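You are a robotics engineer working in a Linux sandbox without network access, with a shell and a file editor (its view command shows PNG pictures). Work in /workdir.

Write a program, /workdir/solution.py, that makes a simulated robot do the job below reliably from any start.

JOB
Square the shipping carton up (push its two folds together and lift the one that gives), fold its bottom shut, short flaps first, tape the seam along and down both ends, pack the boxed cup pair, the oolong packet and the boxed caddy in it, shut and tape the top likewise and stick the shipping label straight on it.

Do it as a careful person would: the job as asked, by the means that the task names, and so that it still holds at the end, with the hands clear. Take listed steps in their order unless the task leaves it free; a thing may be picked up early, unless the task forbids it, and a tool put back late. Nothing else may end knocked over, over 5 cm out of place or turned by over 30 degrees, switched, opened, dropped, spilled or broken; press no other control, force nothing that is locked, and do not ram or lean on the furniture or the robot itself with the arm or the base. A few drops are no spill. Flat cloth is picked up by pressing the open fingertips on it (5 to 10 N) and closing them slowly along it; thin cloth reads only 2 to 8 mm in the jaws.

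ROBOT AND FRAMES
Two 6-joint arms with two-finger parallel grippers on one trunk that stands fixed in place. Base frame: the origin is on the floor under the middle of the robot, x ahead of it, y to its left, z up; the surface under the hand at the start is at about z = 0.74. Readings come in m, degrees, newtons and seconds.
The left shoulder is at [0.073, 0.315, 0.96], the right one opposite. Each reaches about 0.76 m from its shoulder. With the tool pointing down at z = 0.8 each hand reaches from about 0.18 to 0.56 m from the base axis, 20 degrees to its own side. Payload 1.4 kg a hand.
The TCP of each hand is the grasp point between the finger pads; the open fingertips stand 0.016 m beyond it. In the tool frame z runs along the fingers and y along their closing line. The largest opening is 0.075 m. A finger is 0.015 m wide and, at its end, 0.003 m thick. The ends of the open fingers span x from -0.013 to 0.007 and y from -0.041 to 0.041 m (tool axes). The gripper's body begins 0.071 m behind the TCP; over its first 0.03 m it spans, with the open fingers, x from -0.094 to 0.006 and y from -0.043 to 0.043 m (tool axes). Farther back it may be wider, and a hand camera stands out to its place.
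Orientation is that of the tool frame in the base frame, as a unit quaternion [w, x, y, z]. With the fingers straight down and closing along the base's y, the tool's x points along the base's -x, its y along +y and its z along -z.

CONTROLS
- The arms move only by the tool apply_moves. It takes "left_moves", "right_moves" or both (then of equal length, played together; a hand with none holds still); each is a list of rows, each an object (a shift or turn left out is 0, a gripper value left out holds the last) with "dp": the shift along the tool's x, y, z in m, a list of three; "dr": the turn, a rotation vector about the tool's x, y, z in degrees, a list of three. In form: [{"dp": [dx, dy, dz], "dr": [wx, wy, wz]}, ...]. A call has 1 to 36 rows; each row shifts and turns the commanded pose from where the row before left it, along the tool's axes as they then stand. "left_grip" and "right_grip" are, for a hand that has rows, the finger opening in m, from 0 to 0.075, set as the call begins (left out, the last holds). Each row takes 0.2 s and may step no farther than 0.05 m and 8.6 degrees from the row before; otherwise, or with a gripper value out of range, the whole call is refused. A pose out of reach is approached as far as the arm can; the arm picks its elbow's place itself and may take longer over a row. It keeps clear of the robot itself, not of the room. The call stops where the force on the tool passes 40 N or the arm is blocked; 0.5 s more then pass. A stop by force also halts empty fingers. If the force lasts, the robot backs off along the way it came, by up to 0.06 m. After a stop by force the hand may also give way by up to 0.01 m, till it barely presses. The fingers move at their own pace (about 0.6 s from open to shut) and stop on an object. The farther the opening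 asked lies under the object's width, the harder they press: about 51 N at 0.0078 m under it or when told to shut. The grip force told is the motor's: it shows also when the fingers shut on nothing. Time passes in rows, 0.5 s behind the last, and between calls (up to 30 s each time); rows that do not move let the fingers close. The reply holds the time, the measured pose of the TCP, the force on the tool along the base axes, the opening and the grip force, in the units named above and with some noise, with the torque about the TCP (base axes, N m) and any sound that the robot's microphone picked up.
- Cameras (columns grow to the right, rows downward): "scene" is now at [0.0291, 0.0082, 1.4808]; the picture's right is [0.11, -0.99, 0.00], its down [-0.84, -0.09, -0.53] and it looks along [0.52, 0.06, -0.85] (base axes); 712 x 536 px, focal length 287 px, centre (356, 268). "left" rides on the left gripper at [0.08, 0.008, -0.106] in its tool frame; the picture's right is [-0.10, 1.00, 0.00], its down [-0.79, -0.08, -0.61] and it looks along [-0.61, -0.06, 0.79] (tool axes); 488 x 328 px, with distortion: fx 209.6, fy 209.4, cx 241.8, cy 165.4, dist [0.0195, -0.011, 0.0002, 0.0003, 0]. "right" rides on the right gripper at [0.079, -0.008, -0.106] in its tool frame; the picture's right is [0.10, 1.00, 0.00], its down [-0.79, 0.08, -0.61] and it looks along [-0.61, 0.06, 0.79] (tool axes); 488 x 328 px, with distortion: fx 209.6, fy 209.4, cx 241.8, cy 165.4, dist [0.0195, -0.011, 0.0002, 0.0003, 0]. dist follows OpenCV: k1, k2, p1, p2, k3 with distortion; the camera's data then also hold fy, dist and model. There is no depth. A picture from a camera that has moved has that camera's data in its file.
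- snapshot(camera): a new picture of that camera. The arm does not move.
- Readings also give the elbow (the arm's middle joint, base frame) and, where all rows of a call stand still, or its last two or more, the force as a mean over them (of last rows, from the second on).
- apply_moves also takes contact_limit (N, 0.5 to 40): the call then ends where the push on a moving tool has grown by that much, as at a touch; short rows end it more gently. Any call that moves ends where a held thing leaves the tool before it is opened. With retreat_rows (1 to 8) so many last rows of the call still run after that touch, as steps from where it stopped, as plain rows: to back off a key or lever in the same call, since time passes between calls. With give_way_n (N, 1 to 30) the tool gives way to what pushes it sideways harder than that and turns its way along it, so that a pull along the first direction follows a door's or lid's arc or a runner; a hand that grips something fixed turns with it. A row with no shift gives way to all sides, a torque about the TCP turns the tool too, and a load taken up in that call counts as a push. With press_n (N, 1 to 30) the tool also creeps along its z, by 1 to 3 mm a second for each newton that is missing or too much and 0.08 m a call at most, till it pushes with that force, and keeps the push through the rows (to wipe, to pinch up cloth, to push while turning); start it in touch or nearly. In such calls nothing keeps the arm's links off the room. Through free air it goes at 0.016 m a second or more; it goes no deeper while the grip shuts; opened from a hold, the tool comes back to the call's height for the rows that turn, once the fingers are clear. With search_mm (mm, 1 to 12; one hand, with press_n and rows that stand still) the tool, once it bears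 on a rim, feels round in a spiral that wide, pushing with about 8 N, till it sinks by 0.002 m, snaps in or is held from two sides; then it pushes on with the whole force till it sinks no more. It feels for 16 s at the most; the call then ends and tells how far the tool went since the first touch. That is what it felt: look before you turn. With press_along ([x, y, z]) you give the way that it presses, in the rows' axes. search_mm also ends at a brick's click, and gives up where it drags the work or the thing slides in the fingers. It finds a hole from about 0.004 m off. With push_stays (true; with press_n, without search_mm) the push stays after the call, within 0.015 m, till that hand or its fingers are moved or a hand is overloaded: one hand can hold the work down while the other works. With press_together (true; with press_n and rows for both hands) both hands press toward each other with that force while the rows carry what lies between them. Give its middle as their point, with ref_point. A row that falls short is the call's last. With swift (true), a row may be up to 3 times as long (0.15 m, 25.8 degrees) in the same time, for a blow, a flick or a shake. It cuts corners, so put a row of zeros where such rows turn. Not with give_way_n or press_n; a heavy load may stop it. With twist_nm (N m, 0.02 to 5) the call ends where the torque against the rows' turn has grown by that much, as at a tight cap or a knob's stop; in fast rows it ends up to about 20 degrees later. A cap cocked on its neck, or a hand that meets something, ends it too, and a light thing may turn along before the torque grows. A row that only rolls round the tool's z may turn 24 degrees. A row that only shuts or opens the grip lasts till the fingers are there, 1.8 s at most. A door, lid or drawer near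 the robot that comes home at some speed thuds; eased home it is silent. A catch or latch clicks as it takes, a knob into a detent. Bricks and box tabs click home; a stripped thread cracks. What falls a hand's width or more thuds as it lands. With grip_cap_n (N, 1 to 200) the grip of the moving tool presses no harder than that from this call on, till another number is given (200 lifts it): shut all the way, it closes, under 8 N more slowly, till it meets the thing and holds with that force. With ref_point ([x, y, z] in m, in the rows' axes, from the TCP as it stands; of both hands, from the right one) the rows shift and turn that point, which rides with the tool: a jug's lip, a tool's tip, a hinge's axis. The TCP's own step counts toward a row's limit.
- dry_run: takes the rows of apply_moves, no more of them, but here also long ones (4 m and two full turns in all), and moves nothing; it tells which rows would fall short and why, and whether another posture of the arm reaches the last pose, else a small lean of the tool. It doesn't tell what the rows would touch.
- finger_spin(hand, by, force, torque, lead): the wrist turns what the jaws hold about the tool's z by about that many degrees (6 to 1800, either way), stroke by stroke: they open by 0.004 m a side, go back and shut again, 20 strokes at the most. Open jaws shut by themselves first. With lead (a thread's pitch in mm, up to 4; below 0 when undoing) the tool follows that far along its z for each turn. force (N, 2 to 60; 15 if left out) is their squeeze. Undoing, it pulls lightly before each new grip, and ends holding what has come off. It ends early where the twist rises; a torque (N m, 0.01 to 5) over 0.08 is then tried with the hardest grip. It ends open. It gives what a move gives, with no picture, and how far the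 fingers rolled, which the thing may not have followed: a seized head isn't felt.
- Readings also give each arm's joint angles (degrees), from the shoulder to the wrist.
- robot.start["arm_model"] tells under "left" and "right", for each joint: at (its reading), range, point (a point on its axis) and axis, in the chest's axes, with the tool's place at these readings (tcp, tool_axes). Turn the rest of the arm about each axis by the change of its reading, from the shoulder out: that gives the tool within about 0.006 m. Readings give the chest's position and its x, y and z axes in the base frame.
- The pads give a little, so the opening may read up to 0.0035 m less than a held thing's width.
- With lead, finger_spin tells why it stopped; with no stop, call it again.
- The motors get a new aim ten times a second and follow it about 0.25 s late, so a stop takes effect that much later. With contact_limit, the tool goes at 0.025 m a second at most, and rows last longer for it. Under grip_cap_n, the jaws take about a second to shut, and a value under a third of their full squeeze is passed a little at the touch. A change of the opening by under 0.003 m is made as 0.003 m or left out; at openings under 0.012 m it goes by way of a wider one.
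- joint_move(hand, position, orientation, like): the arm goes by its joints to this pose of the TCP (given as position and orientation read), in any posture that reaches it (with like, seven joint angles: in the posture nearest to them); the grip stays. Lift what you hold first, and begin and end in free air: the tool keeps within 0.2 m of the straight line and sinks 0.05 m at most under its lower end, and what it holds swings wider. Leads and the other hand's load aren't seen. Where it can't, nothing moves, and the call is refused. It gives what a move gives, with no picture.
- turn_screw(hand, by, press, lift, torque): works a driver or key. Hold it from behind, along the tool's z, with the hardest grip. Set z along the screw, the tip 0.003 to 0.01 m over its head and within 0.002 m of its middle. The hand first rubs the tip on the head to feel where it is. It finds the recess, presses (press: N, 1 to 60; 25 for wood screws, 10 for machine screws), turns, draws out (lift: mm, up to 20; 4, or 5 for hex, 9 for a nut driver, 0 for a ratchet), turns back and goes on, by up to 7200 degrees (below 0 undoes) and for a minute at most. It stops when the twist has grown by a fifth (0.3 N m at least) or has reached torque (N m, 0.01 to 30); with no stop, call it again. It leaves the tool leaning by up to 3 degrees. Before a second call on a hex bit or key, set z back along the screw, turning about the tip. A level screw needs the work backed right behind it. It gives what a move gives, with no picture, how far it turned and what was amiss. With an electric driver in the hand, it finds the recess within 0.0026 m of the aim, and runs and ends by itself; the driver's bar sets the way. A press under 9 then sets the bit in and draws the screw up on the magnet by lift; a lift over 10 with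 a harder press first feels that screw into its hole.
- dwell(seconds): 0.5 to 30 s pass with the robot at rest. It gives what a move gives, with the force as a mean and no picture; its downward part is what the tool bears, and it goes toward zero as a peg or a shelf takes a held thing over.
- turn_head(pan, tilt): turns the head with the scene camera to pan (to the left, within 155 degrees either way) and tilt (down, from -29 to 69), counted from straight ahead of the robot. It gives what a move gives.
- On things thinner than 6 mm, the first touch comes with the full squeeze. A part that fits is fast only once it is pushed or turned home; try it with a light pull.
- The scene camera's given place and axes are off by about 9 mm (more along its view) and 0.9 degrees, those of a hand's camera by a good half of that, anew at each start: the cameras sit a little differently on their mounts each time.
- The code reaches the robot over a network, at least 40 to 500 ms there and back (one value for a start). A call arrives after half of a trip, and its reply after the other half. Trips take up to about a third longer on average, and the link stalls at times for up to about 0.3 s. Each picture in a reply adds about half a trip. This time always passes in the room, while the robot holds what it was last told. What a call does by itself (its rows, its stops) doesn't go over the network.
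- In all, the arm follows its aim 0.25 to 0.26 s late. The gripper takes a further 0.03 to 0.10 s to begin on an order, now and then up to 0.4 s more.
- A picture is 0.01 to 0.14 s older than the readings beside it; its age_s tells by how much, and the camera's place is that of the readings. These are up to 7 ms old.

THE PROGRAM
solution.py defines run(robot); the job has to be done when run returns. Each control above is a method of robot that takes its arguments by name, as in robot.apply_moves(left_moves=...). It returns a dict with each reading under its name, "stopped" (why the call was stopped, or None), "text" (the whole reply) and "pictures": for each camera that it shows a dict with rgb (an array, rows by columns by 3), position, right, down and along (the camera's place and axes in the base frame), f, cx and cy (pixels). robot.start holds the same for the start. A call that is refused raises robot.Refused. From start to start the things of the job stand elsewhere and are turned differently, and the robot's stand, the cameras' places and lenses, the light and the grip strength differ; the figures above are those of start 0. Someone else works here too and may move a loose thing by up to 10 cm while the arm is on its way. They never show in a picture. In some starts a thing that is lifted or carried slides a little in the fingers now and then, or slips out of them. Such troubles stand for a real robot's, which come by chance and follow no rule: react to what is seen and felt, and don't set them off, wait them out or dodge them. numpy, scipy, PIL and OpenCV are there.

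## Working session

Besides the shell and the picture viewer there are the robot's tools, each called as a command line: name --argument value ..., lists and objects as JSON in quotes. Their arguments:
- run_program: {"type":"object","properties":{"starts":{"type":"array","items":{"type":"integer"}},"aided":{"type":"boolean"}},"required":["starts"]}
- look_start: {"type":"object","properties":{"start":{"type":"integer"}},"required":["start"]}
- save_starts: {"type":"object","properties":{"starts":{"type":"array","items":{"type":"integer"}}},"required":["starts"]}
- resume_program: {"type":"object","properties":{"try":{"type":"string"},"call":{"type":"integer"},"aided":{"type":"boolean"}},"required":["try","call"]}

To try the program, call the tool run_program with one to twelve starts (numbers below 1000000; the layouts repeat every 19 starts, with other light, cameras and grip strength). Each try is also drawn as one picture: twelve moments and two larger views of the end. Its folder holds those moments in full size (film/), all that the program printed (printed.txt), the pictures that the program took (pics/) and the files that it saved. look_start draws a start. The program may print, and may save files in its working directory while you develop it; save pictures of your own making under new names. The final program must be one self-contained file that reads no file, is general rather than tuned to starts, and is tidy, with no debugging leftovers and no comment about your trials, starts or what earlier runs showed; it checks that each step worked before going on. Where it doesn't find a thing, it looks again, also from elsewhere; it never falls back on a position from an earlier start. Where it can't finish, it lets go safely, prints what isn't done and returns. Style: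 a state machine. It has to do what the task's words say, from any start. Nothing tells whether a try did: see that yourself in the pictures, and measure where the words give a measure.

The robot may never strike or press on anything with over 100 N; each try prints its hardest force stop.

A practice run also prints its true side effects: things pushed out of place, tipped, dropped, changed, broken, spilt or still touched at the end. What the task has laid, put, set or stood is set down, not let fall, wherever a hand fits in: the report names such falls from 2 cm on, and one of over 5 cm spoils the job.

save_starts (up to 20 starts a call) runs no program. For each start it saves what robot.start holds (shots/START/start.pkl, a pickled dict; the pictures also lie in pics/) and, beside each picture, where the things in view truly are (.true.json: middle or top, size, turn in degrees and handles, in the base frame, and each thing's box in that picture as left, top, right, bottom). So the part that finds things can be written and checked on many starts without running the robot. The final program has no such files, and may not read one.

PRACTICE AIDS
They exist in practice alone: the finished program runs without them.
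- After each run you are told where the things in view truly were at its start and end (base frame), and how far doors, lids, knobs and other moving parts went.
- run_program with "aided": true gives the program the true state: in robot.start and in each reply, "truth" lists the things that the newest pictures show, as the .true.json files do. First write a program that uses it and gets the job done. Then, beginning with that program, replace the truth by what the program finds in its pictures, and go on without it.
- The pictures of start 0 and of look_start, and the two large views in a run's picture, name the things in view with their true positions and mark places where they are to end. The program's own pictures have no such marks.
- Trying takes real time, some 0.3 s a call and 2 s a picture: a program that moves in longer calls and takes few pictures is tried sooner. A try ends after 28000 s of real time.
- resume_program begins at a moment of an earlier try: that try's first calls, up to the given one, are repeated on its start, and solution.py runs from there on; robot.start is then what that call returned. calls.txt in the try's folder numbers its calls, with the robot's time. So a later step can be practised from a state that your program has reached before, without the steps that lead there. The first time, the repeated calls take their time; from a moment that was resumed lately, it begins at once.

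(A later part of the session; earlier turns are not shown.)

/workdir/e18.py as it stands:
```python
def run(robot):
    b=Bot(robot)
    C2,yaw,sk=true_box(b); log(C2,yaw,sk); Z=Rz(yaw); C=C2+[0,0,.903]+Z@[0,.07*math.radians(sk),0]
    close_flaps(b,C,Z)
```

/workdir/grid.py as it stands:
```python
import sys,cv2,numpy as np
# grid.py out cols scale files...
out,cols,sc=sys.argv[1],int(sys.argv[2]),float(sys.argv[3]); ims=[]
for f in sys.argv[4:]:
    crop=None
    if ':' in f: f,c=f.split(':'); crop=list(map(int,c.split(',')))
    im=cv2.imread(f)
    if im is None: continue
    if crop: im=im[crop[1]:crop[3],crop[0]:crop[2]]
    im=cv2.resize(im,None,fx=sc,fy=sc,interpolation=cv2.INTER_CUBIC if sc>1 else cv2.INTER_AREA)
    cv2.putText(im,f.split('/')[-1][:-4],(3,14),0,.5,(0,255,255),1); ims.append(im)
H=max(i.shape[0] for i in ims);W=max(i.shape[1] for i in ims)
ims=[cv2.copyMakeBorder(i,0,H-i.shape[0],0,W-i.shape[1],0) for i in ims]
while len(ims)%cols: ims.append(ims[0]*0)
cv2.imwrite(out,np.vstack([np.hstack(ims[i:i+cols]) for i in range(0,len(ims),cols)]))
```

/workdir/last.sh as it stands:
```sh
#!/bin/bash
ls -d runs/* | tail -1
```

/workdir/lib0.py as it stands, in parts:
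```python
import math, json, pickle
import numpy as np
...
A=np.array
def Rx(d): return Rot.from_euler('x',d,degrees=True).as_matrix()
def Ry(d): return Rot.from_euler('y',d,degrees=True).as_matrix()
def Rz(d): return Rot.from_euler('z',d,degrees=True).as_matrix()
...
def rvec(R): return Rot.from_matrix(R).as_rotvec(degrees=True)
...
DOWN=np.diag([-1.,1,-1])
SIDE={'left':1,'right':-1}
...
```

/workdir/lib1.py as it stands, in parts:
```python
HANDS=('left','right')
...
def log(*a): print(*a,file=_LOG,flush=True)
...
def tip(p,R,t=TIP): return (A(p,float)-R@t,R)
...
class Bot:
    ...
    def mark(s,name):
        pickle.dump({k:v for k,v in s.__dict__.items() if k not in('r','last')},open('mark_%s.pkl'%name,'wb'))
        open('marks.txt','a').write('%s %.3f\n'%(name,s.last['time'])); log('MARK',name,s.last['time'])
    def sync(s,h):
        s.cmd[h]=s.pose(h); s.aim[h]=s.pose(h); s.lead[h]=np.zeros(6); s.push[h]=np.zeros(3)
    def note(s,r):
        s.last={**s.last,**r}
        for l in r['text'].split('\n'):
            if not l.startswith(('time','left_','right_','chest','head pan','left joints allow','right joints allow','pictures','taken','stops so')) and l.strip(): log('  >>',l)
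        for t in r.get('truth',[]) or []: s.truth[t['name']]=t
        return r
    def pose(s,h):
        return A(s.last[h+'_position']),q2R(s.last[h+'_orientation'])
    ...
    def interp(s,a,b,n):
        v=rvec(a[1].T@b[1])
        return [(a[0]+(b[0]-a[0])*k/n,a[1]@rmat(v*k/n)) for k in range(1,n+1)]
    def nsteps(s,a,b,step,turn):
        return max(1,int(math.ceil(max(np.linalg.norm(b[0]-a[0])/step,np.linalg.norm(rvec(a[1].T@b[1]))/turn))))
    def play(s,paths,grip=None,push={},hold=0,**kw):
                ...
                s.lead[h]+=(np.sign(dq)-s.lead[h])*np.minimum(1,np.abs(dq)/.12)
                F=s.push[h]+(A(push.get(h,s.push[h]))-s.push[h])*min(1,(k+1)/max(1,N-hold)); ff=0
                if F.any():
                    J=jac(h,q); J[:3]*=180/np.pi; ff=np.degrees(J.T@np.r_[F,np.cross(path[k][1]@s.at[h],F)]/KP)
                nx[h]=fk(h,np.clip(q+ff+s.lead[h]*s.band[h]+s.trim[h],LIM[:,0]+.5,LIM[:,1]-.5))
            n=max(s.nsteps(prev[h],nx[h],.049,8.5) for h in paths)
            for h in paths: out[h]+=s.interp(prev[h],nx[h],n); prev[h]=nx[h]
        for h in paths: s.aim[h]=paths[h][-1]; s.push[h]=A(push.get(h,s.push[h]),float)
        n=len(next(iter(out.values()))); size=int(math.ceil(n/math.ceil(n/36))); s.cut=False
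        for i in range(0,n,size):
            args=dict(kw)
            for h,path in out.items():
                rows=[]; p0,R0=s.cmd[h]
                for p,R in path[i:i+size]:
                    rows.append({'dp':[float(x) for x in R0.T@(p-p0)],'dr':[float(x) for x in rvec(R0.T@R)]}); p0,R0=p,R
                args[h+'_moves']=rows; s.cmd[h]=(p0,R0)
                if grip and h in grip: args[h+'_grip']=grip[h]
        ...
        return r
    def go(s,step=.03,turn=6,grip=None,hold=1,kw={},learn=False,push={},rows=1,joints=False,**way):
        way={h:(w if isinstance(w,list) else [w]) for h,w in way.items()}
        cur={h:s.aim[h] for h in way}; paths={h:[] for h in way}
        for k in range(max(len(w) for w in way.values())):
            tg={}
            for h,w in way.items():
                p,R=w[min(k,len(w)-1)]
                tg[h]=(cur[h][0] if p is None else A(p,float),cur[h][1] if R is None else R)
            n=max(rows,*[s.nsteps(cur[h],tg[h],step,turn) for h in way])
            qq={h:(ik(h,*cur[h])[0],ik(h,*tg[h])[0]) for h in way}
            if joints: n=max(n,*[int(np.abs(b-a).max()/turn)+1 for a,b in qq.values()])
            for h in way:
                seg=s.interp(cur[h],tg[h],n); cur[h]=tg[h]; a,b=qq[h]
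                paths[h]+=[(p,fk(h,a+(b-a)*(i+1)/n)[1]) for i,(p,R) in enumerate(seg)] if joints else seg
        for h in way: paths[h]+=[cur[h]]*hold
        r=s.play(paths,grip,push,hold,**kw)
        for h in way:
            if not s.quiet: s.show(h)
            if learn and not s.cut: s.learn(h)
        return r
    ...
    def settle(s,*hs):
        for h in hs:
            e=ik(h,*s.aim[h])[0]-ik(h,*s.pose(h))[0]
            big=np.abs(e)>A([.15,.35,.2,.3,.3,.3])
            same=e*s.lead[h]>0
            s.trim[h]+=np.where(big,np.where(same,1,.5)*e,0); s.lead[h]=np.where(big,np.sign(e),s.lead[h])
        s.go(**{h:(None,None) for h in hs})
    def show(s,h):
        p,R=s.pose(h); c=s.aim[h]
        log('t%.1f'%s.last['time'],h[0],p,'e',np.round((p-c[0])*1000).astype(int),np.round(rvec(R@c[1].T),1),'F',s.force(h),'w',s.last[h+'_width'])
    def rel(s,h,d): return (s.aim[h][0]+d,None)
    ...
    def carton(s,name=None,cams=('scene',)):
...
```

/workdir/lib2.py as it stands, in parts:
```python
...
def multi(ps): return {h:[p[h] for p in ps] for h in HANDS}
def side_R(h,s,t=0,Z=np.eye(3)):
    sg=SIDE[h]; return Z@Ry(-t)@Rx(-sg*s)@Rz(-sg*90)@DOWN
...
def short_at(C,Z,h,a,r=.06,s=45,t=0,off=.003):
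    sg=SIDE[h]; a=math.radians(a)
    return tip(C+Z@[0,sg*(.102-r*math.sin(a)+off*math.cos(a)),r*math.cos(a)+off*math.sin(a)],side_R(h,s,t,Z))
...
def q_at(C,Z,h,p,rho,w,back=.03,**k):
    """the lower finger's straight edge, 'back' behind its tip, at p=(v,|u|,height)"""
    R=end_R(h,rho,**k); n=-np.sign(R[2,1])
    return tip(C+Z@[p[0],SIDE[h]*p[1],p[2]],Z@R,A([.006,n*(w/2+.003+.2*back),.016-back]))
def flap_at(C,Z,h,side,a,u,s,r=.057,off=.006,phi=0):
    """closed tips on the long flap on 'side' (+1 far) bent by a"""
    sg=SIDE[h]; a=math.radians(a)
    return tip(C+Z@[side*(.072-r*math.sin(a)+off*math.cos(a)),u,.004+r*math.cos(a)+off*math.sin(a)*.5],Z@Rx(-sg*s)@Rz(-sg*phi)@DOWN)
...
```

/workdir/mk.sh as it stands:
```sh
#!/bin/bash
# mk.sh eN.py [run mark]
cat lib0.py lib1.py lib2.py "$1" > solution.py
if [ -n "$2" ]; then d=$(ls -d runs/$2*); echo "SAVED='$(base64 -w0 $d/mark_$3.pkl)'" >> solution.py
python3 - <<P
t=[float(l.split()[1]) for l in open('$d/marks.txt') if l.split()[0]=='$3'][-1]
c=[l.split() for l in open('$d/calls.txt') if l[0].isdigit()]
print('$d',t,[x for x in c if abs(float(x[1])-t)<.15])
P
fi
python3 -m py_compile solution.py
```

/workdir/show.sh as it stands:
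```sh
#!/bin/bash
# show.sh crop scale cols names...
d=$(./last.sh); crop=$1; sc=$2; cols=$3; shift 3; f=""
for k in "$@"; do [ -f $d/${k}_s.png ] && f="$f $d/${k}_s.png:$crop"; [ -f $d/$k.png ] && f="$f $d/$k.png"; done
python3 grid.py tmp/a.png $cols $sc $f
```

```bash
cd /workdir && f() { cut -c1-170 $1 | sed 's/front c.*tilt//; s/ ltf=[-0-9]*//; s/ rtf=[-0-9]*//; s/ bw=[0-9]*//; s/ rw=[0-9]*//'; }; f runs/018*/log.txt | tail -12; for r in 019 020 021; do echo == $r; f runs/${r}*/log.txt | grep -v '^t' | head -24; done; cat e13.py e14.py
```

```text
   CARTON d90  90 |in [0.431, 0.026, 0.901] -92.0 | bbf=0 btf=0 fbf=0 ftf=0 lbf=0 lw=92 rbf=84
   CARTON None  90 |in [0.431, 0.026, 0.901] -92.0 | bbf=0 fbf=0 ftf=0 lbf=0 lw=92 rbf=49
t116.4 r [ 0.4245 -0.0306  0.9035] e [-1  0  8] [ 0.6 -0.8  0.2] F [-4.4 -3.3  1.8] w 0.0
   CARTON d115  90 |in [0.431, 0.026, 0.901] -92.0 | bbf=0 btf=0 fbf=0 ftf=0 lbf=0 lw=92 rbf=114
   CARTON None  90 |in [0.431, 0.026, 0.901] -92.0 | bbf=0 fbf=0 ftf=0 lbf=0 lw=92 rbf=60
t123.7 r [ 0.4276 -0.0312  0.8773] e [ 3 11  3] [ 2.2 -1.5  0.7] F [-2.1 -0.7 -0.3] w 0.0
   CARTON d140  90 | bbf=0 btf=0 fbf=0 ftf=0 lbf=0 lw=86 rbf=133
   CARTON None  90 |in [0.431, 0.025, 0.901] -92.0 | bbf=0 fbf=0 ftf=0 lbf=0 lw=87 rbf=71
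t131.9 r [ 0.4309 -0.0443  0.8661] e [ 9 22  5] [ 5.2 -3.2  1. ] F [-2.1  1.4  1.6] w 0.0
   CARTON d170  90 | bbf=0 btf=0 fbf=0 ftf=0 lbf=0 lw=85 rbf=142
   CARTON None  90 |in [0.427, 0.019, 0.901] -93.0 | bbf=0 fbf=0 ftf=0 lbf=0 lw=87 rbf=90
MARK b 135.8
== 019
   CARTON a  90 |in [0.43, 0.027, 0.901] -92.0 | bbf=0 btf=0 fbf=0 lbf=0 lw=86 rbf=0
   CARTON b  90 |in [0.432, 0.031, 0.901] -92.0 | bbf=-1 btf=1 fbf=-1 lbf=41 lw=84 rbf=44
   CARTON c  90 |in [0.434, 0.028, 0.901] -93.0 | bbf=-1 btf=2 fbf=-1 ftf=0 lbf=92 lw=87 rbf=96
   CARTON dright  90 | bbf=-1 btf=1 fbf=-1 ftf=0 lbf=95 lw=87 rbf=135
   CARTON None  90 |in [0.433, 0.026, 0.901] -92.0 | bbf=-1 btf=1 fbf=-1 ftf=0 lbf=95 lw=87 rbf=105
   CARTON dleft  90 |in [0.433, 0.026, 0.901] -92.0 | bbf=-1 btf=1 fbf=-1 ftf=0 lbf=130 lw=87 rbf=106
   CARTON None  90 |in [0.433, 0.027, 0.901] -92.0 | bbf=-1 btf=1 fbf=-1 ftf=0 lbf=100 lw=87 rbf=106
   CARTON e  90 |in [0.434, 0.028, 0.901] -93.0 | bbf=-1 fbf=-1 ftf=0 lbf=68 lw=87 rbf=71
MARK a 91.5
   CARTON None  90 |in [0.434, 0.028, 0.901] -93.0 | bbf=-1 fbf=-1 ftf=0 lbf=68 lw=87 rbf=71
[0.434 0.028 0.   ] -3.0 -2.700000000000003
   CARTON f  90 |in [0.434, 0.028, 0.901] -93.0 | bbf=0 btf=1 fbf=-1 ftf=0 lbf=68 lw=87 rbf=71
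   CARTON g15  90 |in [0.435, 0.024, 0.901] -109.0 | bbf=4 btf=0 fbf=4 ftf=0 lbf=68 lw=91 rbf=71
   CARTON g45  90 |in [0.438, 0.023, 0.901] -112.0 | bbf=7 btf=0 fbf=8 ftf=0 lbf=68 lw=90 rbf=71
   CARTON g75  90 |in [0.443, 0.02, 0.901] -113.0 | bbf=7 btf=3 fbf=8 ftf=-3 lbf=68 lw=90 rbf=71
   CARTON g90  90 |in [0.451, 0.02, 0.901] -115.0 | bbf=8 btf=5 fbf=8 ftf=-4 lbf=69 lw=90 rbf=71
MARK b 101.3
== 020
   CARTON dright  90 |in [0.434, 0.029, 0.901] -93.0 | bbf=-1 btf=1 fbf=-1 ftf=0 lbf=102 lw=87 rbf=133
   CARTON e  90 |in [0.434, 0.027, 0.901] -93.0 | bbf=-1 fbf=-1 ftf=0 lbf=68 lw=87 rbf=78
   CARTON dleft  90 |in [0.434, 0.028, 0.901] -93.0 | bbf=-1 btf=1 fbf=-1 ftf=0 lbf=131 lw=87 rbf=107
   CARTON e  90 |in [0.435, 0.028, 0.901] -93.0 | bbf=-1 fbf=-1 ftf=0 lbf=78 lw=87 rbf=78
   CARTON dright  90 | bbf=-1 btf=1 fbf=-1 ftf=0 lbf=104 lw=87 rbf=134
   CARTON e  90 |in [0.435, 0.026, 0.901] -93.0 | bbf=-1 fbf=-1 ftf=0 lbf=78 lw=87 rbf=80
   CARTON None  90 |in [0.435, 0.026, 0.901] -93.0 | bbf=-1 fbf=-1 ftf=0 lbf=78 lw=87 rbf=80
MARK a 185.4
   CARTON None  90 |in [0.435, 0.026, 0.901] -93.0 | bbf=-1 fbf=-1 ftf=0 lbf=78 lw=87 rbf=80
[0.435 0.026 0.   ] -3.0 -2.700000000000003
   CARTON f  90 |in [0.435, 0.026, 0.901] -93.0 | bbf=0 btf=0 fbf=0 ftf=0 lbf=78 lw=87 rbf=80
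   CARTON g15  90 |in [0.434, 0.017, 0.901] -106.0 | bbf=9 btf=0 fbf=10 ftf=0 lbf=78 lw=91 rbf=80
   CARTON g45  90 |in [0.438, 0.013, 0.901] -107.0 | bbf=17 btf=0 fbf=16 ftf=-1 lbf=79 lw=89 rbf=80
   CARTON g75  90 | bbf=18 btf=7 fbf=18 ftf=-8 lbf=80 lw=89 rbf=80
   CARTON g90  90 | bbf=19 fbf=20 ftf=-11 lbf=80 lw=89 rbf=80
MARK b 216.1
== 021
def run(robot):
    b=Bot(robot)
    C=A([.43,.022,.903]); Z=Rz(-5)
    S=lambda a: np.interp(a,[0,90,135,170],[50,42,8,-10])
    at=lambda h,a,**k: short_at(C,Z,h,a,**{'s':S(a),**k})
    b.go(joints=True,**{h:[b.rel(h,[0,SIDE[h]*.02,.1]),at(h,-25)] for h in HANDS}); b.settle(*HANDS); b.carton('a')
    b.go(step=.012,**{h:[at(h,a) for a in (-10,10,30,50)] for h in HANDS},push={'left':[0,-2,0],'right':[0,2,0]}); b.carton('b')
    b.go(step=.012,**{h:[at(h,a) for a in (70,90)] for h in HANDS},push={'left':[0,0,-2],'right':[0,0,-2]}); b.carton('c')
    for h,o in(('right','left'),('left','right')):
        b.go(step=.012,**{h:[at(h,a) for a in (105,120,135)],o:at(o,90,s=52,r=.055)}); b.carton('d'+h)
        b.go(step=.012,**{h:[at(h,a) for a in (120,105,90)]}); b.carton()
    b.go(step=.02,**{h:[at(h,a) for a in (60,30)] for h in HANDS},push={'left':[0,0,0],'right':[0,0,0]}); b.carton('e')
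    b.mark('a')
    C2,yaw,sk=true_box(b); log(C2,yaw,sk); Z=Rz(yaw); C=C2+[0,0,.903]+Z@[0,.07*math.radians(sk),0]
    lg=lambda h,a,**k: long_at(C,Z,h,a,**k)
    up=lambda P,dz: (P[0]+[0,0,dz],P[1])
    b.go(**{h:[b.rel(h,[0,0,.03]),up(lg(h,-15,y=.06),.04),lg(h,-15)] for h in HANDS}); b.settle(*HANDS); b.carton('f')
    for aa,f in(((0,15),(2,0)),((30,45),(2,-1)),((60,75),(1,-2)),((90,),(0,-3))):
        b.go(step=.012,**{h:[lg(h,a) for a in aa] for h in HANDS},push={h:[SIDE[h]*f[0],0,f[1]] for h in HANDS}); b.carton('g%d'%aa[-1])
    b.mark('b')
def run(robot):
    b=Bot(robot); b.quiet=True
    C=A([.434,.025,.903]); Z=Rz(-5)
    S=lambda a: np.interp(a,[0,90,135,170],[50,42,8,-10])
    at=lambda h,a,**k: short_at(C,Z,h,a,**{'s':S(a),**k})
    for h,o,wait in(('right','left',10),('left','right',30),('right','left',30)):
        b.go(step=.012,**{k:[at(k,a) for a in (60,90)] for k in HANDS},push={'left':[0,0,-2],'right':[0,0,-2]})
        b.go(step=.012,**{h:[at(h,a) for a in (105,120,133)],o:at(o,90,s=52,r=.055)}); robot.dwell(seconds=wait); b.carton('d'+h)
        b.go(step=.012,**{h:[at(h,a) for a in (120,105,90)]})
        b.go(step=.02,**{h:[at(h,a) for a in (60,45)] for h in HANDS},push={'left':[0,0,0],'right':[0,0,0]}); b.carton('e')
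    robot.dwell(seconds=20); b.carton()
    b.quiet=False
    b.mark('a')
    C2,yaw,sk=true_box(b); log(C2,yaw,sk); Z=Rz(yaw); C=C2+[0,0,.903]+Z@[0,.07*math.radians(sk),0]
    lg=lambda h,a,**k: long_at(C,Z,h,a,**{'y':0.0,'s':58,'r':.058,**k})
    up=lambda P,dz: (P[0]+[0,0,dz],P[1])
    b.go(**{h:[b.rel(h,[0,0,.03]),up(lg(h,-15,y=.06),.04),lg(h,-15)] for h in HANDS}); b.settle(*HANDS); b.carton('f')
    for aa,f in(((0,15),(2,0)),((30,45),(2,-1)),((60,75),(1,-2)),((90,),(0,-3))):
        b.go(step=.012,**{h:[lg(h,a) for a in aa] for h in HANDS},push={h:[SIDE[h]*f[0],0,f[1]] for h in HANDS}); b.carton('g%d'%aa[-1])
    b.mark('b')
```

```bash
cd /workdir && cat > e19.py <<'E'
def run(robot):
    b=Bot(robot)
    C=A([.43,.022,.903]); Z=Rz(-5)
    S=lambda a: np.interp(a,[-90,0,90,135,170],[10,45,25,5,-10])
    at=lambda a,**k: short_at(C,Z,'right',a,**{'s':S(a),**k})
    RL=Rz(-2)@Rx(-48)@Rz(-90)@DOWN; P=A([.360,.098,.972])
    b.go(joints=True,grip={'left':.04},left=[b.rel('left',[0,.02,.1]),(P-RL[:,2]*.06,RL)],right=[b.rel('right',[0,-.02,.1]),at(-25,s=45)]); b.settle(*HANDS)
    b.go(step=.012,left=(P,RL)); b.go(rows=4,left=(None,None),grip={'left':0}); b.carton('a')
    b.quiet=True
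    def out(top,wait=0,r=.06):
        up=[at(a,r=r) for a in np.linspace(-10,top,9)]
        b.go(step=.012,right=up); b.show('right'); b.carton('in%d'%top,('scene','right'))
        if wait: robot.dwell(seconds=wait)
        b.go(step=.02,right=up[::-1]); b.carton('r%d'%top); robot.dwell(seconds=5); b.carton()
    def back(top,wait=0):
        b.go(right=[tip(C+[0,-.05,.1],side_R('right',10)),tip(C+[0,-.005,.09],side_R('right',0)),tip(C+[0,-.005,-.005],side_R('right',0))])
        b.go(step=.012,right=[short_at(C,Z,'right',a,s=0,r=.06,off=-.004) for a in np.linspace(85,top,8)]); b.show('right'); b.carton('out%d'%top)
        if wait: robot.dwell(seconds=wait)
        b.go(step=.02,right=[short_at(C,Z,'right',a,s=0,r=r,off=-.004) for a,r in ((-10,.06),(0,.09))]); b.carton()
        b.go(right=[short_at(C,Z,'right',-60,s=30,r=.11),short_at(C,Z,'right',-70,s=60,r=.06)])
    out(90); out(150); out(170); out(170,10); b.mark('a')
E
./mk.sh e19.py 015 b
```

```text
runs/015_start2 68.0 [['59', '68.0', 's', 'apply_moves'], ['60', '68.1', 's', 'snapshot']]
```

resume_program --try "015_start2" --call 60 --aided true

```text
start 2: the program ran to its end; ended at 147 s after 34 calls; force stops 0; side effects: pc carton front bottom is still touched; picture: runs/030_start2/film.png
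truly, at the start (base frame, m): shipping carton middle [0.451, 0.109, 0.742], turned -90.0 degrees; boxed cup pair middle [0.312, 0.384, 0.759], turned -35.0 degrees; shipping carton inside top [0.408, 0.109, 0.813], turned -90.0 degrees; oolong packet middle [0.453, 0.318, 0.757], turned 132.0 degrees; boxed caddy middle [0.554, 0.417, 0.76], turned -129.0 degrees; shipping label middle [0.628, -0.335, 0.815], turned -90.0 degrees; shipping carton back bottom flap middle [0.366, -0.03, 0.751], turned to 0.0 degrees (shut 90.0, open 0.0); millstone lid middle [0.345, 0.51, 0.752], turned 90.0 degrees; shipping carton back wall middle [0.45, -0.031, 0.751], turned to 178.0 degrees (shut 90.0, open 0.0); shipping carton front bottom flap middle [0.367, 0.109, 0.742], turned to 0.0 degrees (shut 90.0, open 0.0); millstone bowl middle [0.475, 0.524, 0.771], turned -30.0 degrees; shipping carton left bottom flap middle [0.371, 0.14, 0.748], turned to 0.0 degrees (shut 90.0, open 0.0); shipping carton left wall middle [0.451, 0.139, 0.748], turned to 2.0 degrees (shut 90.0, open 0.0); infuser basket middle [0.335, 0.6, 0.758], turned 90.0 degrees; shipping carton back top flap middle [0.534, -0.031, 0.751], turned to 0.0 degrees (shut 90.0, open 0.0); shipping carton left top flap middle [0.531, 0.139, 0.748], turned to 0.0 degrees (shut 90.0, open 0.0)
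truly, at the end (base frame, m): shipping carton middle [0.358, 0.022, 0.859], turned -94.0 degrees; boxed cup pair middle [0.312, 0.384, 0.759], turned -35.0 degrees; shipping carton inside top [0.43, 0.017, 0.902], turned -94.0 degrees; oolong packet middle [0.453, 0.318, 0.757], turned 132.0 degrees; boxed caddy middle [0.554, 0.417, 0.76], turned -129.0 degrees; shipping label middle [0.628, -0.335, 0.815], turned -90.0 degrees; shipping carton front bottom flap middle [0.358, 0.022, 0.943], turned to -0.8 degrees (shut 90.0, open 0.0); shipping carton left bottom flap middle [0.436, 0.116, 0.939], turned to 0.0 degrees (shut 90.0, open 0.0); shipping carton right bottom flap middle [0.427, -0.052, 0.901], turned to 95.3 degrees (shut 90.0, open 0.0); shipping carton right wall middle [0.423, -0.088, 0.86], turned to 87.2 degrees (shut 90.0, open 0.0); shipping carton left wall middle [0.436, 0.116, 0.859], turned to 87.2 degrees (shut 90.0, open 0.0); shipping carton back bottom flap middle [0.501, 0.007, 0.943], turned to -0.0 degrees (shut 90.0, open 0.0); shipping carton back wall middle [0.501, 0.006, 0.859], turned to 92.8 degrees (shut 90.0, open 0.0); shipping carton right top flap middle [0.423, -0.088, 0.78], turned to -0.0 degrees (shut 90.0, open 0.0); shipping carton left top flap middle [0.436, 0.114, 0.779], turned to 1.0 degrees (shut 90.0, open 0.0); shipping carton front top flap middle [0.358, 0.021, 0.776], turned to 0.4 degrees (shut 90.0, open 0.0)
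truly, parts that move: shipping carton back bottom flap turns from 90 (shut) to 0 (open) degrees: 0 at the start, 0 to 0 on the way, -0 at the end; shipping carton back wall turns from 90 (shut) to 0 (open) degrees: 178 at the start, 81.5 to 178 on the way, 92.8 at the end; shipping carton front bottom flap turns from 90 (shut) to 0 (open) degrees: 0 at the start, -1.8 to 0.2 on the way, -0.8 at the end; shipping carton left bottom flap turns from 90 (shut) to 0 (open) degrees: 0 at the start, 0 to 0 on the way, 0 at the end; shipping carton left wall turns from 90 (shut) to 0 (open) degrees: 2 at the start, 2 to 98.5 on the way, 87.2 at the end; shipping carton back top flap turns from 90 (shut) to 0 (open) degrees: 0 at the start, 0 to 0.9 on the way, 0.9 at the end; shipping carton left top flap turns from 90 (shut) to 0 (open) degrees: 0 at the start, 0 to 1.1 on the way, 1 at the end; shipping carton right wall turns from 90 (shut) to 0 (open) degrees: 86.1 at the start, 85.1 to 98.5 on the way, 87.2 at the end
```

```bash
cd /workdir && cat > lg.sh <<'E'
#!/bin/bash
d=$(./last.sh); [ -n "$1" ] && d=$(ls -d runs/$1*)
cut -c1-190 $d/log.txt | sed 's/front c.*tilt//; s/ ltf=[-0-9]*//; s/ rtf=[-0-9]*//; s/ bw=[0-9]*//; s/ rw=[0-9]*//'
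E
chmod +x lg.sh; ./lg.sh | tail -22
```

```text
t76.9 l [0.3618 0.1428 1.0121] e [0 0 0] [ 0.2 -0.2 -0.3] F [ 2.3  0.4 -0.2] w 0.0399
t76.9 r [ 0.418  -0.1221  0.9633] e [ 1 -1 -2] [-0.3  0.1 -0.1] F [ 3.  -0.3  0.4] w 0.0
t78.8 l [0.3597 0.0975 0.9707] e [ 0 -1 -1] [ 0.2 -0.  -0.2] F [0.7 0.6 1.1] w 0.0399
t80.8 l [0.36   0.0974 0.9706] e [ 0 -1 -1] [ 0.3 -0.  -0. ] F [-0.6  1.1  4.6] w 0.0027
   CARTON a  90 |in [0.43, 0.027, 0.901] -92.0 | bbf=0 fbf=0 ftf=0 lbf=0 lw=86 rbf=0
t85.3 r [ 0.4315 -0.0502  0.9495] e [  6 -21  30] [-1.8 -2.6 -2.1] F [-4.2 -7.8 11.7] w 0.0
   CARTON in90  90 |in [0.438, 0.029, 0.901] -92.0 | bbf=0 fbf=-1 ftf=-3 lbf=0 lw=96 rbf=36
   CARTON r90  90 |in [0.437, 0.029, 0.901] -92.0 | bbf=0 fbf=0 ftf=-2 lbf=0 lw=98 rbf=16
   CARTON None  90 |in [0.436, 0.029, 0.901] -92.0 | bbf=0 fbf=0 ftf=-2 lbf=0 lw=98 rbf=16
t98.0 r [ 0.4289 -0.0352  0.8718] e [ 5 15  3] [ 3.1 -1.8  0.9] F [-2.3 -0.6  1.2] w 0.0
   CARTON in150  90 | bbf=0 btf=0 fbf=0 ftf=0 lbf=0 lw=85 rbf=138
   CARTON r150  90 |in [0.434, 0.025, 0.901] -92.0 | bbf=0 fbf=0 ftf=0 lbf=0 lw=87 rbf=74
   CARTON None  90 |in [0.434, 0.025, 0.901] -92.0 | bbf=0 fbf=0 ftf=0 lbf=0 lw=87 rbf=74
t112.4 r [ 0.4302 -0.0445  0.8656] e [ 8 22  5] [ 4.9 -3.1  1. ] F [-3.2  0.   2.1] w 0.0
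   CARTON in170  90 |in [0.431, 0.02, 0.901] -94.0 | bbf=0 btf=0 fbf=-1 ftf=0 lbf=0 lw=85 rbf=143
   CARTON r170  90 |in [0.43, 0.018, 0.902] -93.0 | bbf=0 fbf=0 ftf=0 lbf=0 lw=87 rbf=81
   CARTON None  90 |in [0.43, 0.018, 0.902] -93.0 | bbf=0 fbf=0 ftf=0 lbf=0 lw=87 rbf=81
t126.7 r [ 0.4298 -0.0471  0.8631] e [ 8 19  2] [ 4.6 -2.8  0.9] F [-2.6  1.5  2.9] w 0.0
   CARTON in170  90 |in [0.429, 0.017, 0.902] -94.0 | bbf=0 btf=0 fbf=0 ftf=0 lbf=0 lw=85 rbf=145
   CARTON r170  90 |in [0.43, 0.017, 0.901] -94.0 | bbf=0 fbf=0 ftf=0 lbf=0 lw=87 rbf=95
   CARTON None  90 |in [0.43, 0.017, 0.902] -94.0 | bbf=0 fbf=0 ftf=0 lbf=0 lw=87 rbf=95
MARK a 141.6
```

```bash
cd /workdir && grep -h '>>' runs/*/log.txt | sed 's/[0-9.]\+/N/g' | sort | uniq -c | sort -rn | head -20; cat runs/029*/log.txt | grep -B2 -A4 'held thing' | head -30
```

```text
      3   >> stopped in row N (left hand): the held thing left the tool; the commanded pose is now the measured one
      3   >> left hand out of reach, approached as far as the arm can: row N (row N: joint N at its end (N is at the shoulder); short by N m and N degrees)
      2   >> stopped in row N (left hand): the force on the tool passed its limit at N N (the readings are from after the stop); the commanded pose is now the measured one
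      2   >> right hand out of reach, approached as far as the arm can: row N (row N: the arm would meet the other arm; short by N m and N degrees)
      1   >> stopped in row N (right hand): the held thing left the tool; the commanded pose is now the measured one
      1   >> stopped in row N (right hand): the arm was blocked; the commanded pose is now the measured one
      1   >> stopped in row N (right hand): the arm was blocked (hand on something outside); the commanded pose is now the measured one
      1   >> right hand out of reach, approached as far as the arm can: row N (row N: joint N at its end (N is at the shoulder); short by N m and N degrees)
   CARTON d66 front c [0.376, 0.03, 0.859] yaw -86.0 tilt 90 | bbf=-1 bw=92 fbf=31 ftf=0 lbf=109 ltf=1 lw=87 rbf=92 rtf=0 rw=87
MARK a 88.6
  >> stopped in row 3 (right hand): the held thing left the tool; the commanded pose is now the measured one
t90.4 l [0.4364 0.1025 0.9152] e [0 0 0] [0. 0. 0.] F [-0.9 -0.1  1.7] w 0.0
   CARTON e front c [0.378, 0.028, 0.859] yaw -88.0 tilt 90 | bbf=-1 bw=89 fbf=38 ftf=0 lbf=96 ltf=1 lw=90 rbf=94 rtf=0 rw=90
```

```bash
cd /workdir && python3 - <<'E'
s=open('lib1.py').read()
old=s[s.index("        n=len(next(iter(out.values()))); size="):s.index("    def go(s,step")]
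new='''        s.cut=False; s.slip=False; n=len(next(iter(out.values())))
        if not kw:
            for h in HANDS: out.setdefault(h,[s.cmd[h]]*n)
        while n:
            size=int(math.ceil(n/math.ceil(n/36))); args=dict(kw)
            for h,path in out.items():
                rows=[]; p0,R0=s.cmd[h]
                for p,R in path[:size]:
                    rows.append({'dp':[float(x) for x in R0.T@(p-p0)],'dr':[float(x) for x in rvec(R0.T@R)]}); p0,R0=p,R
                args[h+'_moves']=rows; s.cmd[h]=(p0,R0)
                if grip and h in grip: args[h+'_grip']=grip[h]
            r=s.note(s.r.apply_moves(**args))
            if r['stopped'] and 'held thing' in r['stopped']:
                s.slip=True; k=min(size,int(re.search(r'stopped in row (\\d+)',r['text']).group(1)))-1
                m=max(s.nsteps(s.pose(h),out[h][k],.02,5) for h in out)
                for h in out: s.cmd[h]=s.pose(h); out[h]=s.interp(s.cmd[h],out[h][k],m)+out[h][k+1:]
            elif r['stopped'] or 'out of reach' in r['text']:
                for h in out: s.sync(h)
                s.cut=True
                break
            else: out={h:out[h][size:] for h in out}
            n=len(next(iter(out.values())))
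        return r
'''
s=s.replace(old,new); open('lib1.py','w').write(s)
s=open('lib0.py').read().replace('import math, json, pickle','import math, json, pickle, re'); open('lib0.py','w').write(s)
s=open('lib2.py').read()
s=s[:s.index('def flap_at')]+'''def flap_at(C,Z,h,side,a,u,s,t=0,r=.057,off=.006,phi=0):
    """closed tips on the long flap on 'side' (+1 far) bent by a"""
    sg=SIDE[h]; a=math.radians(a)
    return tip(C+Z@[side*(.072-r*math.sin(a)+off*math.cos(a)),u,.004+r*math.cos(a)+off*math.sin(a)*.5],Z@Ry(-t)@Rx(-sg*s)@Rz(-sg*phi)@DOWN)
def close_flaps(b,C,Z):
    S=lambda p,rho,w,back=.04: q_at(C,Z,'right',p,rho,w,back,fw=5,dl=20)
    H=lambda p,back=.04: q_at(C,Z,'left',(p[0]+.03,p[1],p[2]),35,0,back,fw=5,dl=20)
    Q=lambda p,rho,w,back=.04: {'left':H(p,back),'right':S(p,rho,w,back)}
    both=lambda F: {h:Z@[F[0],SIDE[h]*F[1],F[2]] for h in HANDS}
    V=-.024
    b.go(joints=True,grip={'left':0,'right':.075},**multi([{h:b.rel(h,[0,SIDE[h]*.02,.02]) for h in HANDS},Q((V,.135,.058),10,.075,0)])); b.settle(*HANDS); b.carton('a')
    b.go(step=.01,**multi([Q((V,.1,.058),10,.075,0),Q((V,.075,.054),10,.075,0),Q((V,.055,.037),10,.075,0)]),push=both((0,-2,-1))); b.carton('b')
    b.go(step=.01,**multi([Q((V,.052,.012),10,.075,0),Q((V,.1,.0),15,.075)]),push=both((0,0,-8))); b.carton('c')
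    for rho,w in((30,.067),(45,.05),(58,.034),(66,.024)):
        b.go(rows=3,right=S((V,.1,.0),rho,w),grip={'right':w}); b.carton('d%d'%rho)
    b.mark('a')
    b.go(step=.012,left=[H((V+.01,.105,.03)),H((V+.02,.13,.09))],push={'left':[0,0,0]}); b.carton('e')
    F=lambda a,**k: flap_at(C,Z,'left',1,a,0,np.interp(a,[-15,90],[62,45]),np.interp(a,[-15,90],[20,0]),off=np.interp(a,[-15,40],[.018,.006]),**k)
    b.go(joints=True,left=[up(F(-15),.035),F(-15)]); b.settle('left'); b.carton('f')
    for aa,f in(((5,25),(-2.5,-1)),((40,55),(-2,-2)),((70,85),(0,-3)),((92,),(0,-7))):
        b.go(step=.012,left=[F(a) for a in aa],push={'left':Z@[f[0],0,f[1]]}); b.carton('g%d'%aa[-1])
    b.mark('b')
    b.go(rows=3,right=S((V-.01,.1,.004),35,.07),grip={'right':.07},push={'right':[0,0,0]}); b.carton()
    b.go(step=.012,right=[S((V-.01,.12,.02),30,.07),S((V-.01,.165,.04),30,.07)]); b.carton('h')
    N=lambda a,**k: flap_at(C,Z,'right',-1,a,-.06,50,phi=90,**k)
    b.go(joints=True,grip={'right':0},right=[up(N(-10),.03),N(-10)]); b.settle('right'); b.carton('i')
    for aa,f in(((15,35),(2,-1)),((55,75),(1,-3)),((92,),(0,-5))):
        b.go(step=.012,right=[N(a) for a in aa],push={'right':Z@[f[0],0,f[1]]}); b.carton('j%d'%aa[-1])
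    b.r.dwell(seconds=8); b.mark('c')
    b.go(step=.012,left=[F(a) for a in(70,45,30)],right=[N(a) for a in(70,45,30)],push=both((0,0,0))); b.carton('k')
    b.go(**{h:b.rel(h,[0,SIDE[h]*.12,.04]) for h in HANDS}); b.carton('l'); b.mark('d')
'''
open('lib2.py','w').write(s)
E
./mk.sh e18.py 015 b
```

```text
runs/015_start2 68.0 [['59', '68.0', 's', 'apply_moves'], ['60', '68.1', 's', 'snapshot']]
```

resume_program --try "015_start2" --call 60 --aided true

```text
start 2: the program ran to its end; ended at 127 s after 47 calls; force stops 0; side effects: none; picture: runs/031_start2/film.png
truly, at the start (base frame, m): shipping carton middle [0.451, 0.109, 0.742], turned -90.0 degrees; boxed cup pair middle [0.312, 0.384, 0.759], turned -35.0 degrees; shipping carton inside top [0.408, 0.109, 0.813], turned -90.0 degrees; oolong packet middle [0.453, 0.318, 0.757], turned 132.0 degrees; boxed caddy middle [0.554, 0.417, 0.76], turned -129.0 degrees; shipping label middle [0.628, -0.335, 0.815], turned -90.0 degrees; shipping carton back bottom flap middle [0.366, -0.03, 0.751], turned to 0.0 degrees (shut 90.0, open 0.0); millstone lid middle [0.345, 0.51, 0.752], turned 90.0 degrees; shipping carton back wall middle [0.45, -0.031, 0.751], turned to 178.0 degrees (shut 90.0, open 0.0); shipping carton front bottom flap middle [0.367, 0.109, 0.742], turned to 0.0 degrees (shut 90.0, open 0.0); millstone bowl middle [0.475, 0.524, 0.771], turned -30.0 degrees; shipping carton left bottom flap middle [0.371, 0.14, 0.748], turned to 0.0 degrees (shut 90.0, open 0.0); shipping carton left wall middle [0.451, 0.139, 0.748], turned to 2.0 degrees (shut 90.0, open 0.0); infuser basket middle [0.335, 0.6, 0.758], turned 90.0 degrees; shipping carton back top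 flap middle [0.534, -0.031, 0.751], turned to 0.0 degrees (shut 90.0, open 0.0); shipping carton left top flap middle [0.531, 0.139, 0.748], turned to 0.0 degrees (shut 90.0, open 0.0)
truly, at the end (base frame, m): shipping carton middle [0.291, 0.015, 0.859], turned -78.0 degrees; boxed cup pair middle [0.312, 0.384, 0.759], turned -35.0 degrees; shipping carton inside top [0.361, 0.03, 0.901], turned -78.0 degrees; oolong packet middle [0.453, 0.318, 0.757], turned 132.0 degrees; boxed caddy middle [0.554, 0.417, 0.76], turned -129.0 degrees; shipping carton back bottom flap middle [0.432, 0.04, 0.943], turned to 1.8 degrees (shut 90.0, open 0.0); shipping carton right bottom flap middle [0.377, -0.038, 0.91], turned to 78.8 degrees (shut 90.0, open 0.0); shipping carton right wall middle [0.384, -0.072, 0.859], turned to 87.7 degrees (shut 90.0, open 0.0); shipping carton left bottom flap middle [0.347, 0.092, 0.905], turned to 87.6 degrees (shut 90.0, open 0.0); shipping carton back wall middle [0.433, 0.04, 0.859], turned to 92.3 degrees (shut 90.0, open 0.0); shipping carton left wall middle [0.341, 0.127, 0.859], turned to 87.7 degrees (shut 90.0, open 0.0); shipping carton front bottom flap middle [0.307, 0.018, 0.939], turned to 26.1 degrees (shut 90.0, open 0.0); shipping carton right top flap middle [0.383, -0.072, 0.779], turned to -0.0 degrees (shut 90.0, open 0.0); carton leaflet middle [0.656, 0.065, 0.886], turned -84.0 degrees; shipping carton back top flap middle [0.433, 0.04, 0.775], turned to -0.9 degrees (shut 90.0, open 0.0); shipping carton left top flap middle [0.341, 0.126, 0.779], turned to 1.0 degrees (shut 90.0, open 0.0)
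truly, parts that move: shipping carton back bottom flap turns from 90 (shut) to 0 (open) degrees: 0 at the start, -4.7 to 15.5 on the way, 1.8 at the end; shipping carton back wall turns from 90 (shut) to 0 (open) degrees: 178 at the start, 91.9 to 178 on the way, 92.3 at the end; shipping carton front bottom flap turns from 90 (shut) to 0 (open) degrees: 0 at the start, -4.7 to 53 on the way, 26.1 at the end; shipping carton left bottom flap turns from 90 (shut) to 0 (open) degrees: 0 at the start, 0 to 102.3 on the way, 87.6 at the end; shipping carton left wall turns from 90 (shut) to 0 (open) degrees: 2 at the start, 2 to 88.1 on the way, 87.7 at the end; shipping carton back top flap turns from 90 (shut) to 0 (open) degrees: 0 at the start, -1.8 to 2.8 on the way, -0.9 at the end; shipping carton left top flap turns from 90 (shut) to 0 (open) degrees: 0 at the start, 0 to 1.1 on the way, 1 at the end; shipping carton right wall turns from 90 (shut) to 0 (open) degrees: 86.1 at the start, 81.4 to 88.1 on the way, 87.7 at the end
```

```bash
cd /workdir && ./lg.sh | tail -70; ./show.sh 250,130,470,340 1.2 6 a b c d45 d66 e f g25 g55 g85 g92 h i j35 j75 j92 k l
```

```text
   CARTON None  90 |in [0.43, 0.027, 0.901] -92.0 | btf=0 fbf=0 ftf=0 lbf=0 lw=86 rbf=0
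[0.43  0.027 0.   ] -2.0 -3.9000000000000057
t75.1 l [0.4454 0.1717 0.9705] e [ 4  2 -2] [-0.7  0.   0.3] F [ 0.3  0.5 -1.5] w 0.0
t75.1 r [ 0.3657 -0.119   0.9823] e [ 4 -1  3] [-0.2 -0.6 -0.4] F [ 3.  -0.1  0.3] w 0.0749
t76.1 l [0.4416 0.171  0.9745] e [1 1 2] [ 0.2 -0.2  0.1] F [ 3.4  2.1 -0.8] w 0.0
t76.1 r [ 0.3618 -0.1188  0.9772] e [ 0 -1 -2] [-0.3 -0.2 -0. ] F [ 2.  -0.5  0.4] w 0.0749
   CARTON a  90 |in [0.43, 0.027, 0.901] -92.0 | bbf=0 fbf=0 ftf=0 lbf=0 lw=86 rbf=0
t79.0 l [0.4431 0.0975 0.9584] e [5 8 7] [ 0.1 -1.2  1.5] F [0.5 7.5 5.5] w 0.0
t79.0 r [ 0.3705 -0.0445  0.9563] e [ 6 -7 -2] [-0.5 -0.6 -1.9] F [-0.4 -6.1  4.4] w 0.0749
   CARTON b  90 |in [0.442, 0.033, 0.901] -96.0 | bbf=-4 btf=2 fbf=-4 ftf=0 lbf=43 lw=81 rbf=43
t81.1 l [0.4378 0.0961 0.9063] e [2 1 1] [ 0.2 -0.4  0.9] F [ 0.8  0.4 10.6] w 0.0
t81.1 r [ 0.3648 -0.0417  0.9109] e [ 4  1 -2] [ 0.2 -3.4  0.7] F [0.  0.4 9.9] w 0.0745
   CARTON c  90 |in [0.439, 0.03, 0.901] -97.0 | bbf=-1 fbf=-1 ftf=1 lbf=102 lw=87 rbf=107
t82.6 r [ 0.3736 -0.04    0.9206] e [ 2  1 -1] [ 0.2 -2.8  0.9] F [-3.2 -2.1 10.1] w 0.0661
   CARTON d30  90 |in [0.439, 0.029, 0.901] -97.0 | bbf=-1 fbf=2 ftf=0 lbf=102 lw=88 rbf=104
t84.0 r [ 0.3843 -0.0402  0.9237] e [-1  2  1] [ 0.8 -2.9  2.1] F [-4.5 -1.5 11.3] w 0.0502
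   CARTON d45  90 | bbf=-1 fbf=21 ftf=-1 lbf=102 lw=87 rbf=101
t85.5 r [ 0.3874 -0.0392  0.9224] e [-9  5  2] [ 1.3 -0.7  2.8] F [-4.5  0.1 10.2] w 0.0338
   CARTON d58  90 | bbf=-1 fbf=38 ftf=-1 lbf=102 lw=87 rbf=99
t87.0 r [ 0.3869 -0.0396  0.9197] e [-15   6   3] [1.7 1.  3.6] F [-4.8  0.5 11.3] w 0.0236
   CARTON d66  90 | bbf=-1 fbf=49 ftf=-1 lbf=102 lw=87 rbf=98
MARK a 87.0
t89.9 l [0.4599 0.1248 0.9932] e [ 4  0 -2] [ 0.7 -0.6  0.3] F [-2.5 -2.4 -0.3] w 0.0
   CARTON e  90 | bbf=-1 fbf=49 ftf=-2 lbf=88 lw=87 rbf=96
t93.2 l [0.5294 0.0303 0.9819] e [ 0 -3 16] [-1.1 -1.2  0.4] F [ 0.  -0.4  2. ] w 0.0
t94.1 l [0.5329 0.0331 0.9668] e [4 0 1] [-0.5 -1.2  0.2] F [-3.   0.4  0.9] w 0.0
   CARTON f  90 | bbf=3 fbf=49 ftf=-2 lbf=88 lw=87 rbf=96
t96.2 l [0.4966 0.0435 0.9581] e [ 15  10 -11] [ 0.5 -2.1  1.6] F [9.2 2.6 1. ] w 0.0
   CARTON g25  90 | bbf=14 fbf=51 ftf=0 lbf=88 lw=87 rbf=96
t97.9 l [0.4875 0.0451 0.9571] e [33 11  5] [-0.1 -7.4  3.2] F [9.9 3.2 4.6] w 0.0
   CARTON g55  90 | bbf=15 fbf=52 ftf=3 lbf=88 lw=87 rbf=96
t99.6 l [0.4901 0.0429 0.9444] e [47 10 18] [ -1.3 -11.    3.7] F [3.4 5.2 7.4] w 0.0
   CARTON g85  90 | bbf=12 fbf=52 ftf=3 lbf=88 lw=87 rbf=96
t100.7 l [0.4919 0.0416 0.9265] e [50  8  7] [  0.4 -11.1   4.2] F [6.5 3.2 9.7] w 0.0
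   CARTON g92  90 |in [0.421, 0.037, 0.901] -88.0 | bbf=11 fbf=53 ftf=4 lbf=88 lw=87 rbf=96
MARK b 100.7
t102.8 r [ 0.356  -0.036   0.9345] e [-7  3  6] [1.2 0.7 1.3] F [1.7 1.  1.1] w 0.0695
   CARTON None  90 | bbf=2 btf=-1 fbf=28 ftf=2 lbf=88 lw=87 rbf=93
t105.2 r [ 0.3565 -0.105   0.9583] e [-1  0 -4] [-0.4  0.3 -0.1] F [-0.9  0.9 -1.9] w 0.0699
   CARTON h  90 |in [0.371, 0.024, 0.901] -72.0 | bbf=1 btf=-1 fbf=27 ftf=1 lbf=87 lw=87 rbf=79
t107.9 r [ 0.3457 -0.0444  0.9729] e [6 4 2] [ 1.  -1.9  0.1] F [ 1.3 -0.9  3. ] w 0.0
t108.9 r [ 0.3465 -0.0458  0.9725] e [7 3 2] [ 0.9 -1.9 -0.1] F [0.3 1.7 4.3] w 0.0
   CARTON i  90 | bbf=1 btf=-1 fbf=27 ftf=1 lbf=87 lw=87 rbf=78
t110.8 r [ 0.3853 -0.0549  0.9524] e [  2  -5 -11] [-1.5 -0.1 -1. ] F [-2.8  0.4 -1.9] w 0.0
   CARTON j35  90 | bbf=1 btf=-1 fbf=27 ftf=1 lbf=87 lw=87 rbf=78
t112.5 r [ 0.4009 -0.0591  0.9248] e [-8 -8 -8] [-1.3  2.2 -0.9] F [-3.  -2.8  4.7] w 0.0
   CARTON j75  90 |in [0.363, 0.031, 0.901] -78.0 | bbf=2 btf=0 fbf=26 ftf=0 lbf=87 lw=87 rbf=78
t113.8 r [ 0.4034 -0.0581  0.9227] e [-9 -7  7] [ 0.4  2.6 -0.6] F [-2.9 -5.6 14.7] w 0.0
   CARTON j92  90 | bbf=3 btf=2 fbf=26 ftf=-1 lbf=87 lw=87 rbf=79
MARK c 113.8
t124.6 l [0.477  0.0329 0.9553] e [  1  -1 -12] [0.5 0.8 0. ] F [-3.1  0.5  0. ] w 0.0
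t124.6 r [ 0.3752 -0.0539  0.9594] e [-3 -4 -6] [-1.2  1.3 -0.6] F [3.3 0.9 0.3] w 0.0
   CARTON k  90 |in [0.361, 0.03, 0.901] -78.0 | bbf=1 btf=0 fbf=26 ftf=1 lbf=87 lw=87 rbf=78
t126.5 l [0.481  0.1566 0.9993] e [ 5  3 -8] [ 0.5 -0.1  0.5] F [-4.4 -1.1 -0.3] w 0.0
t126.5 r [ 0.3768 -0.1726  0.9979] e [-2 -2 -8] [-0.6  1.9 -0.6] F [-2.8  0.9 -1.2] w 0.0
   CARTON l  90 |in [0.361, 0.03, 0.901] -78.0 | bbf=1 btf=0 fbf=26 lbf=87 lw=87 rbf=78
MARK d 126.5
```

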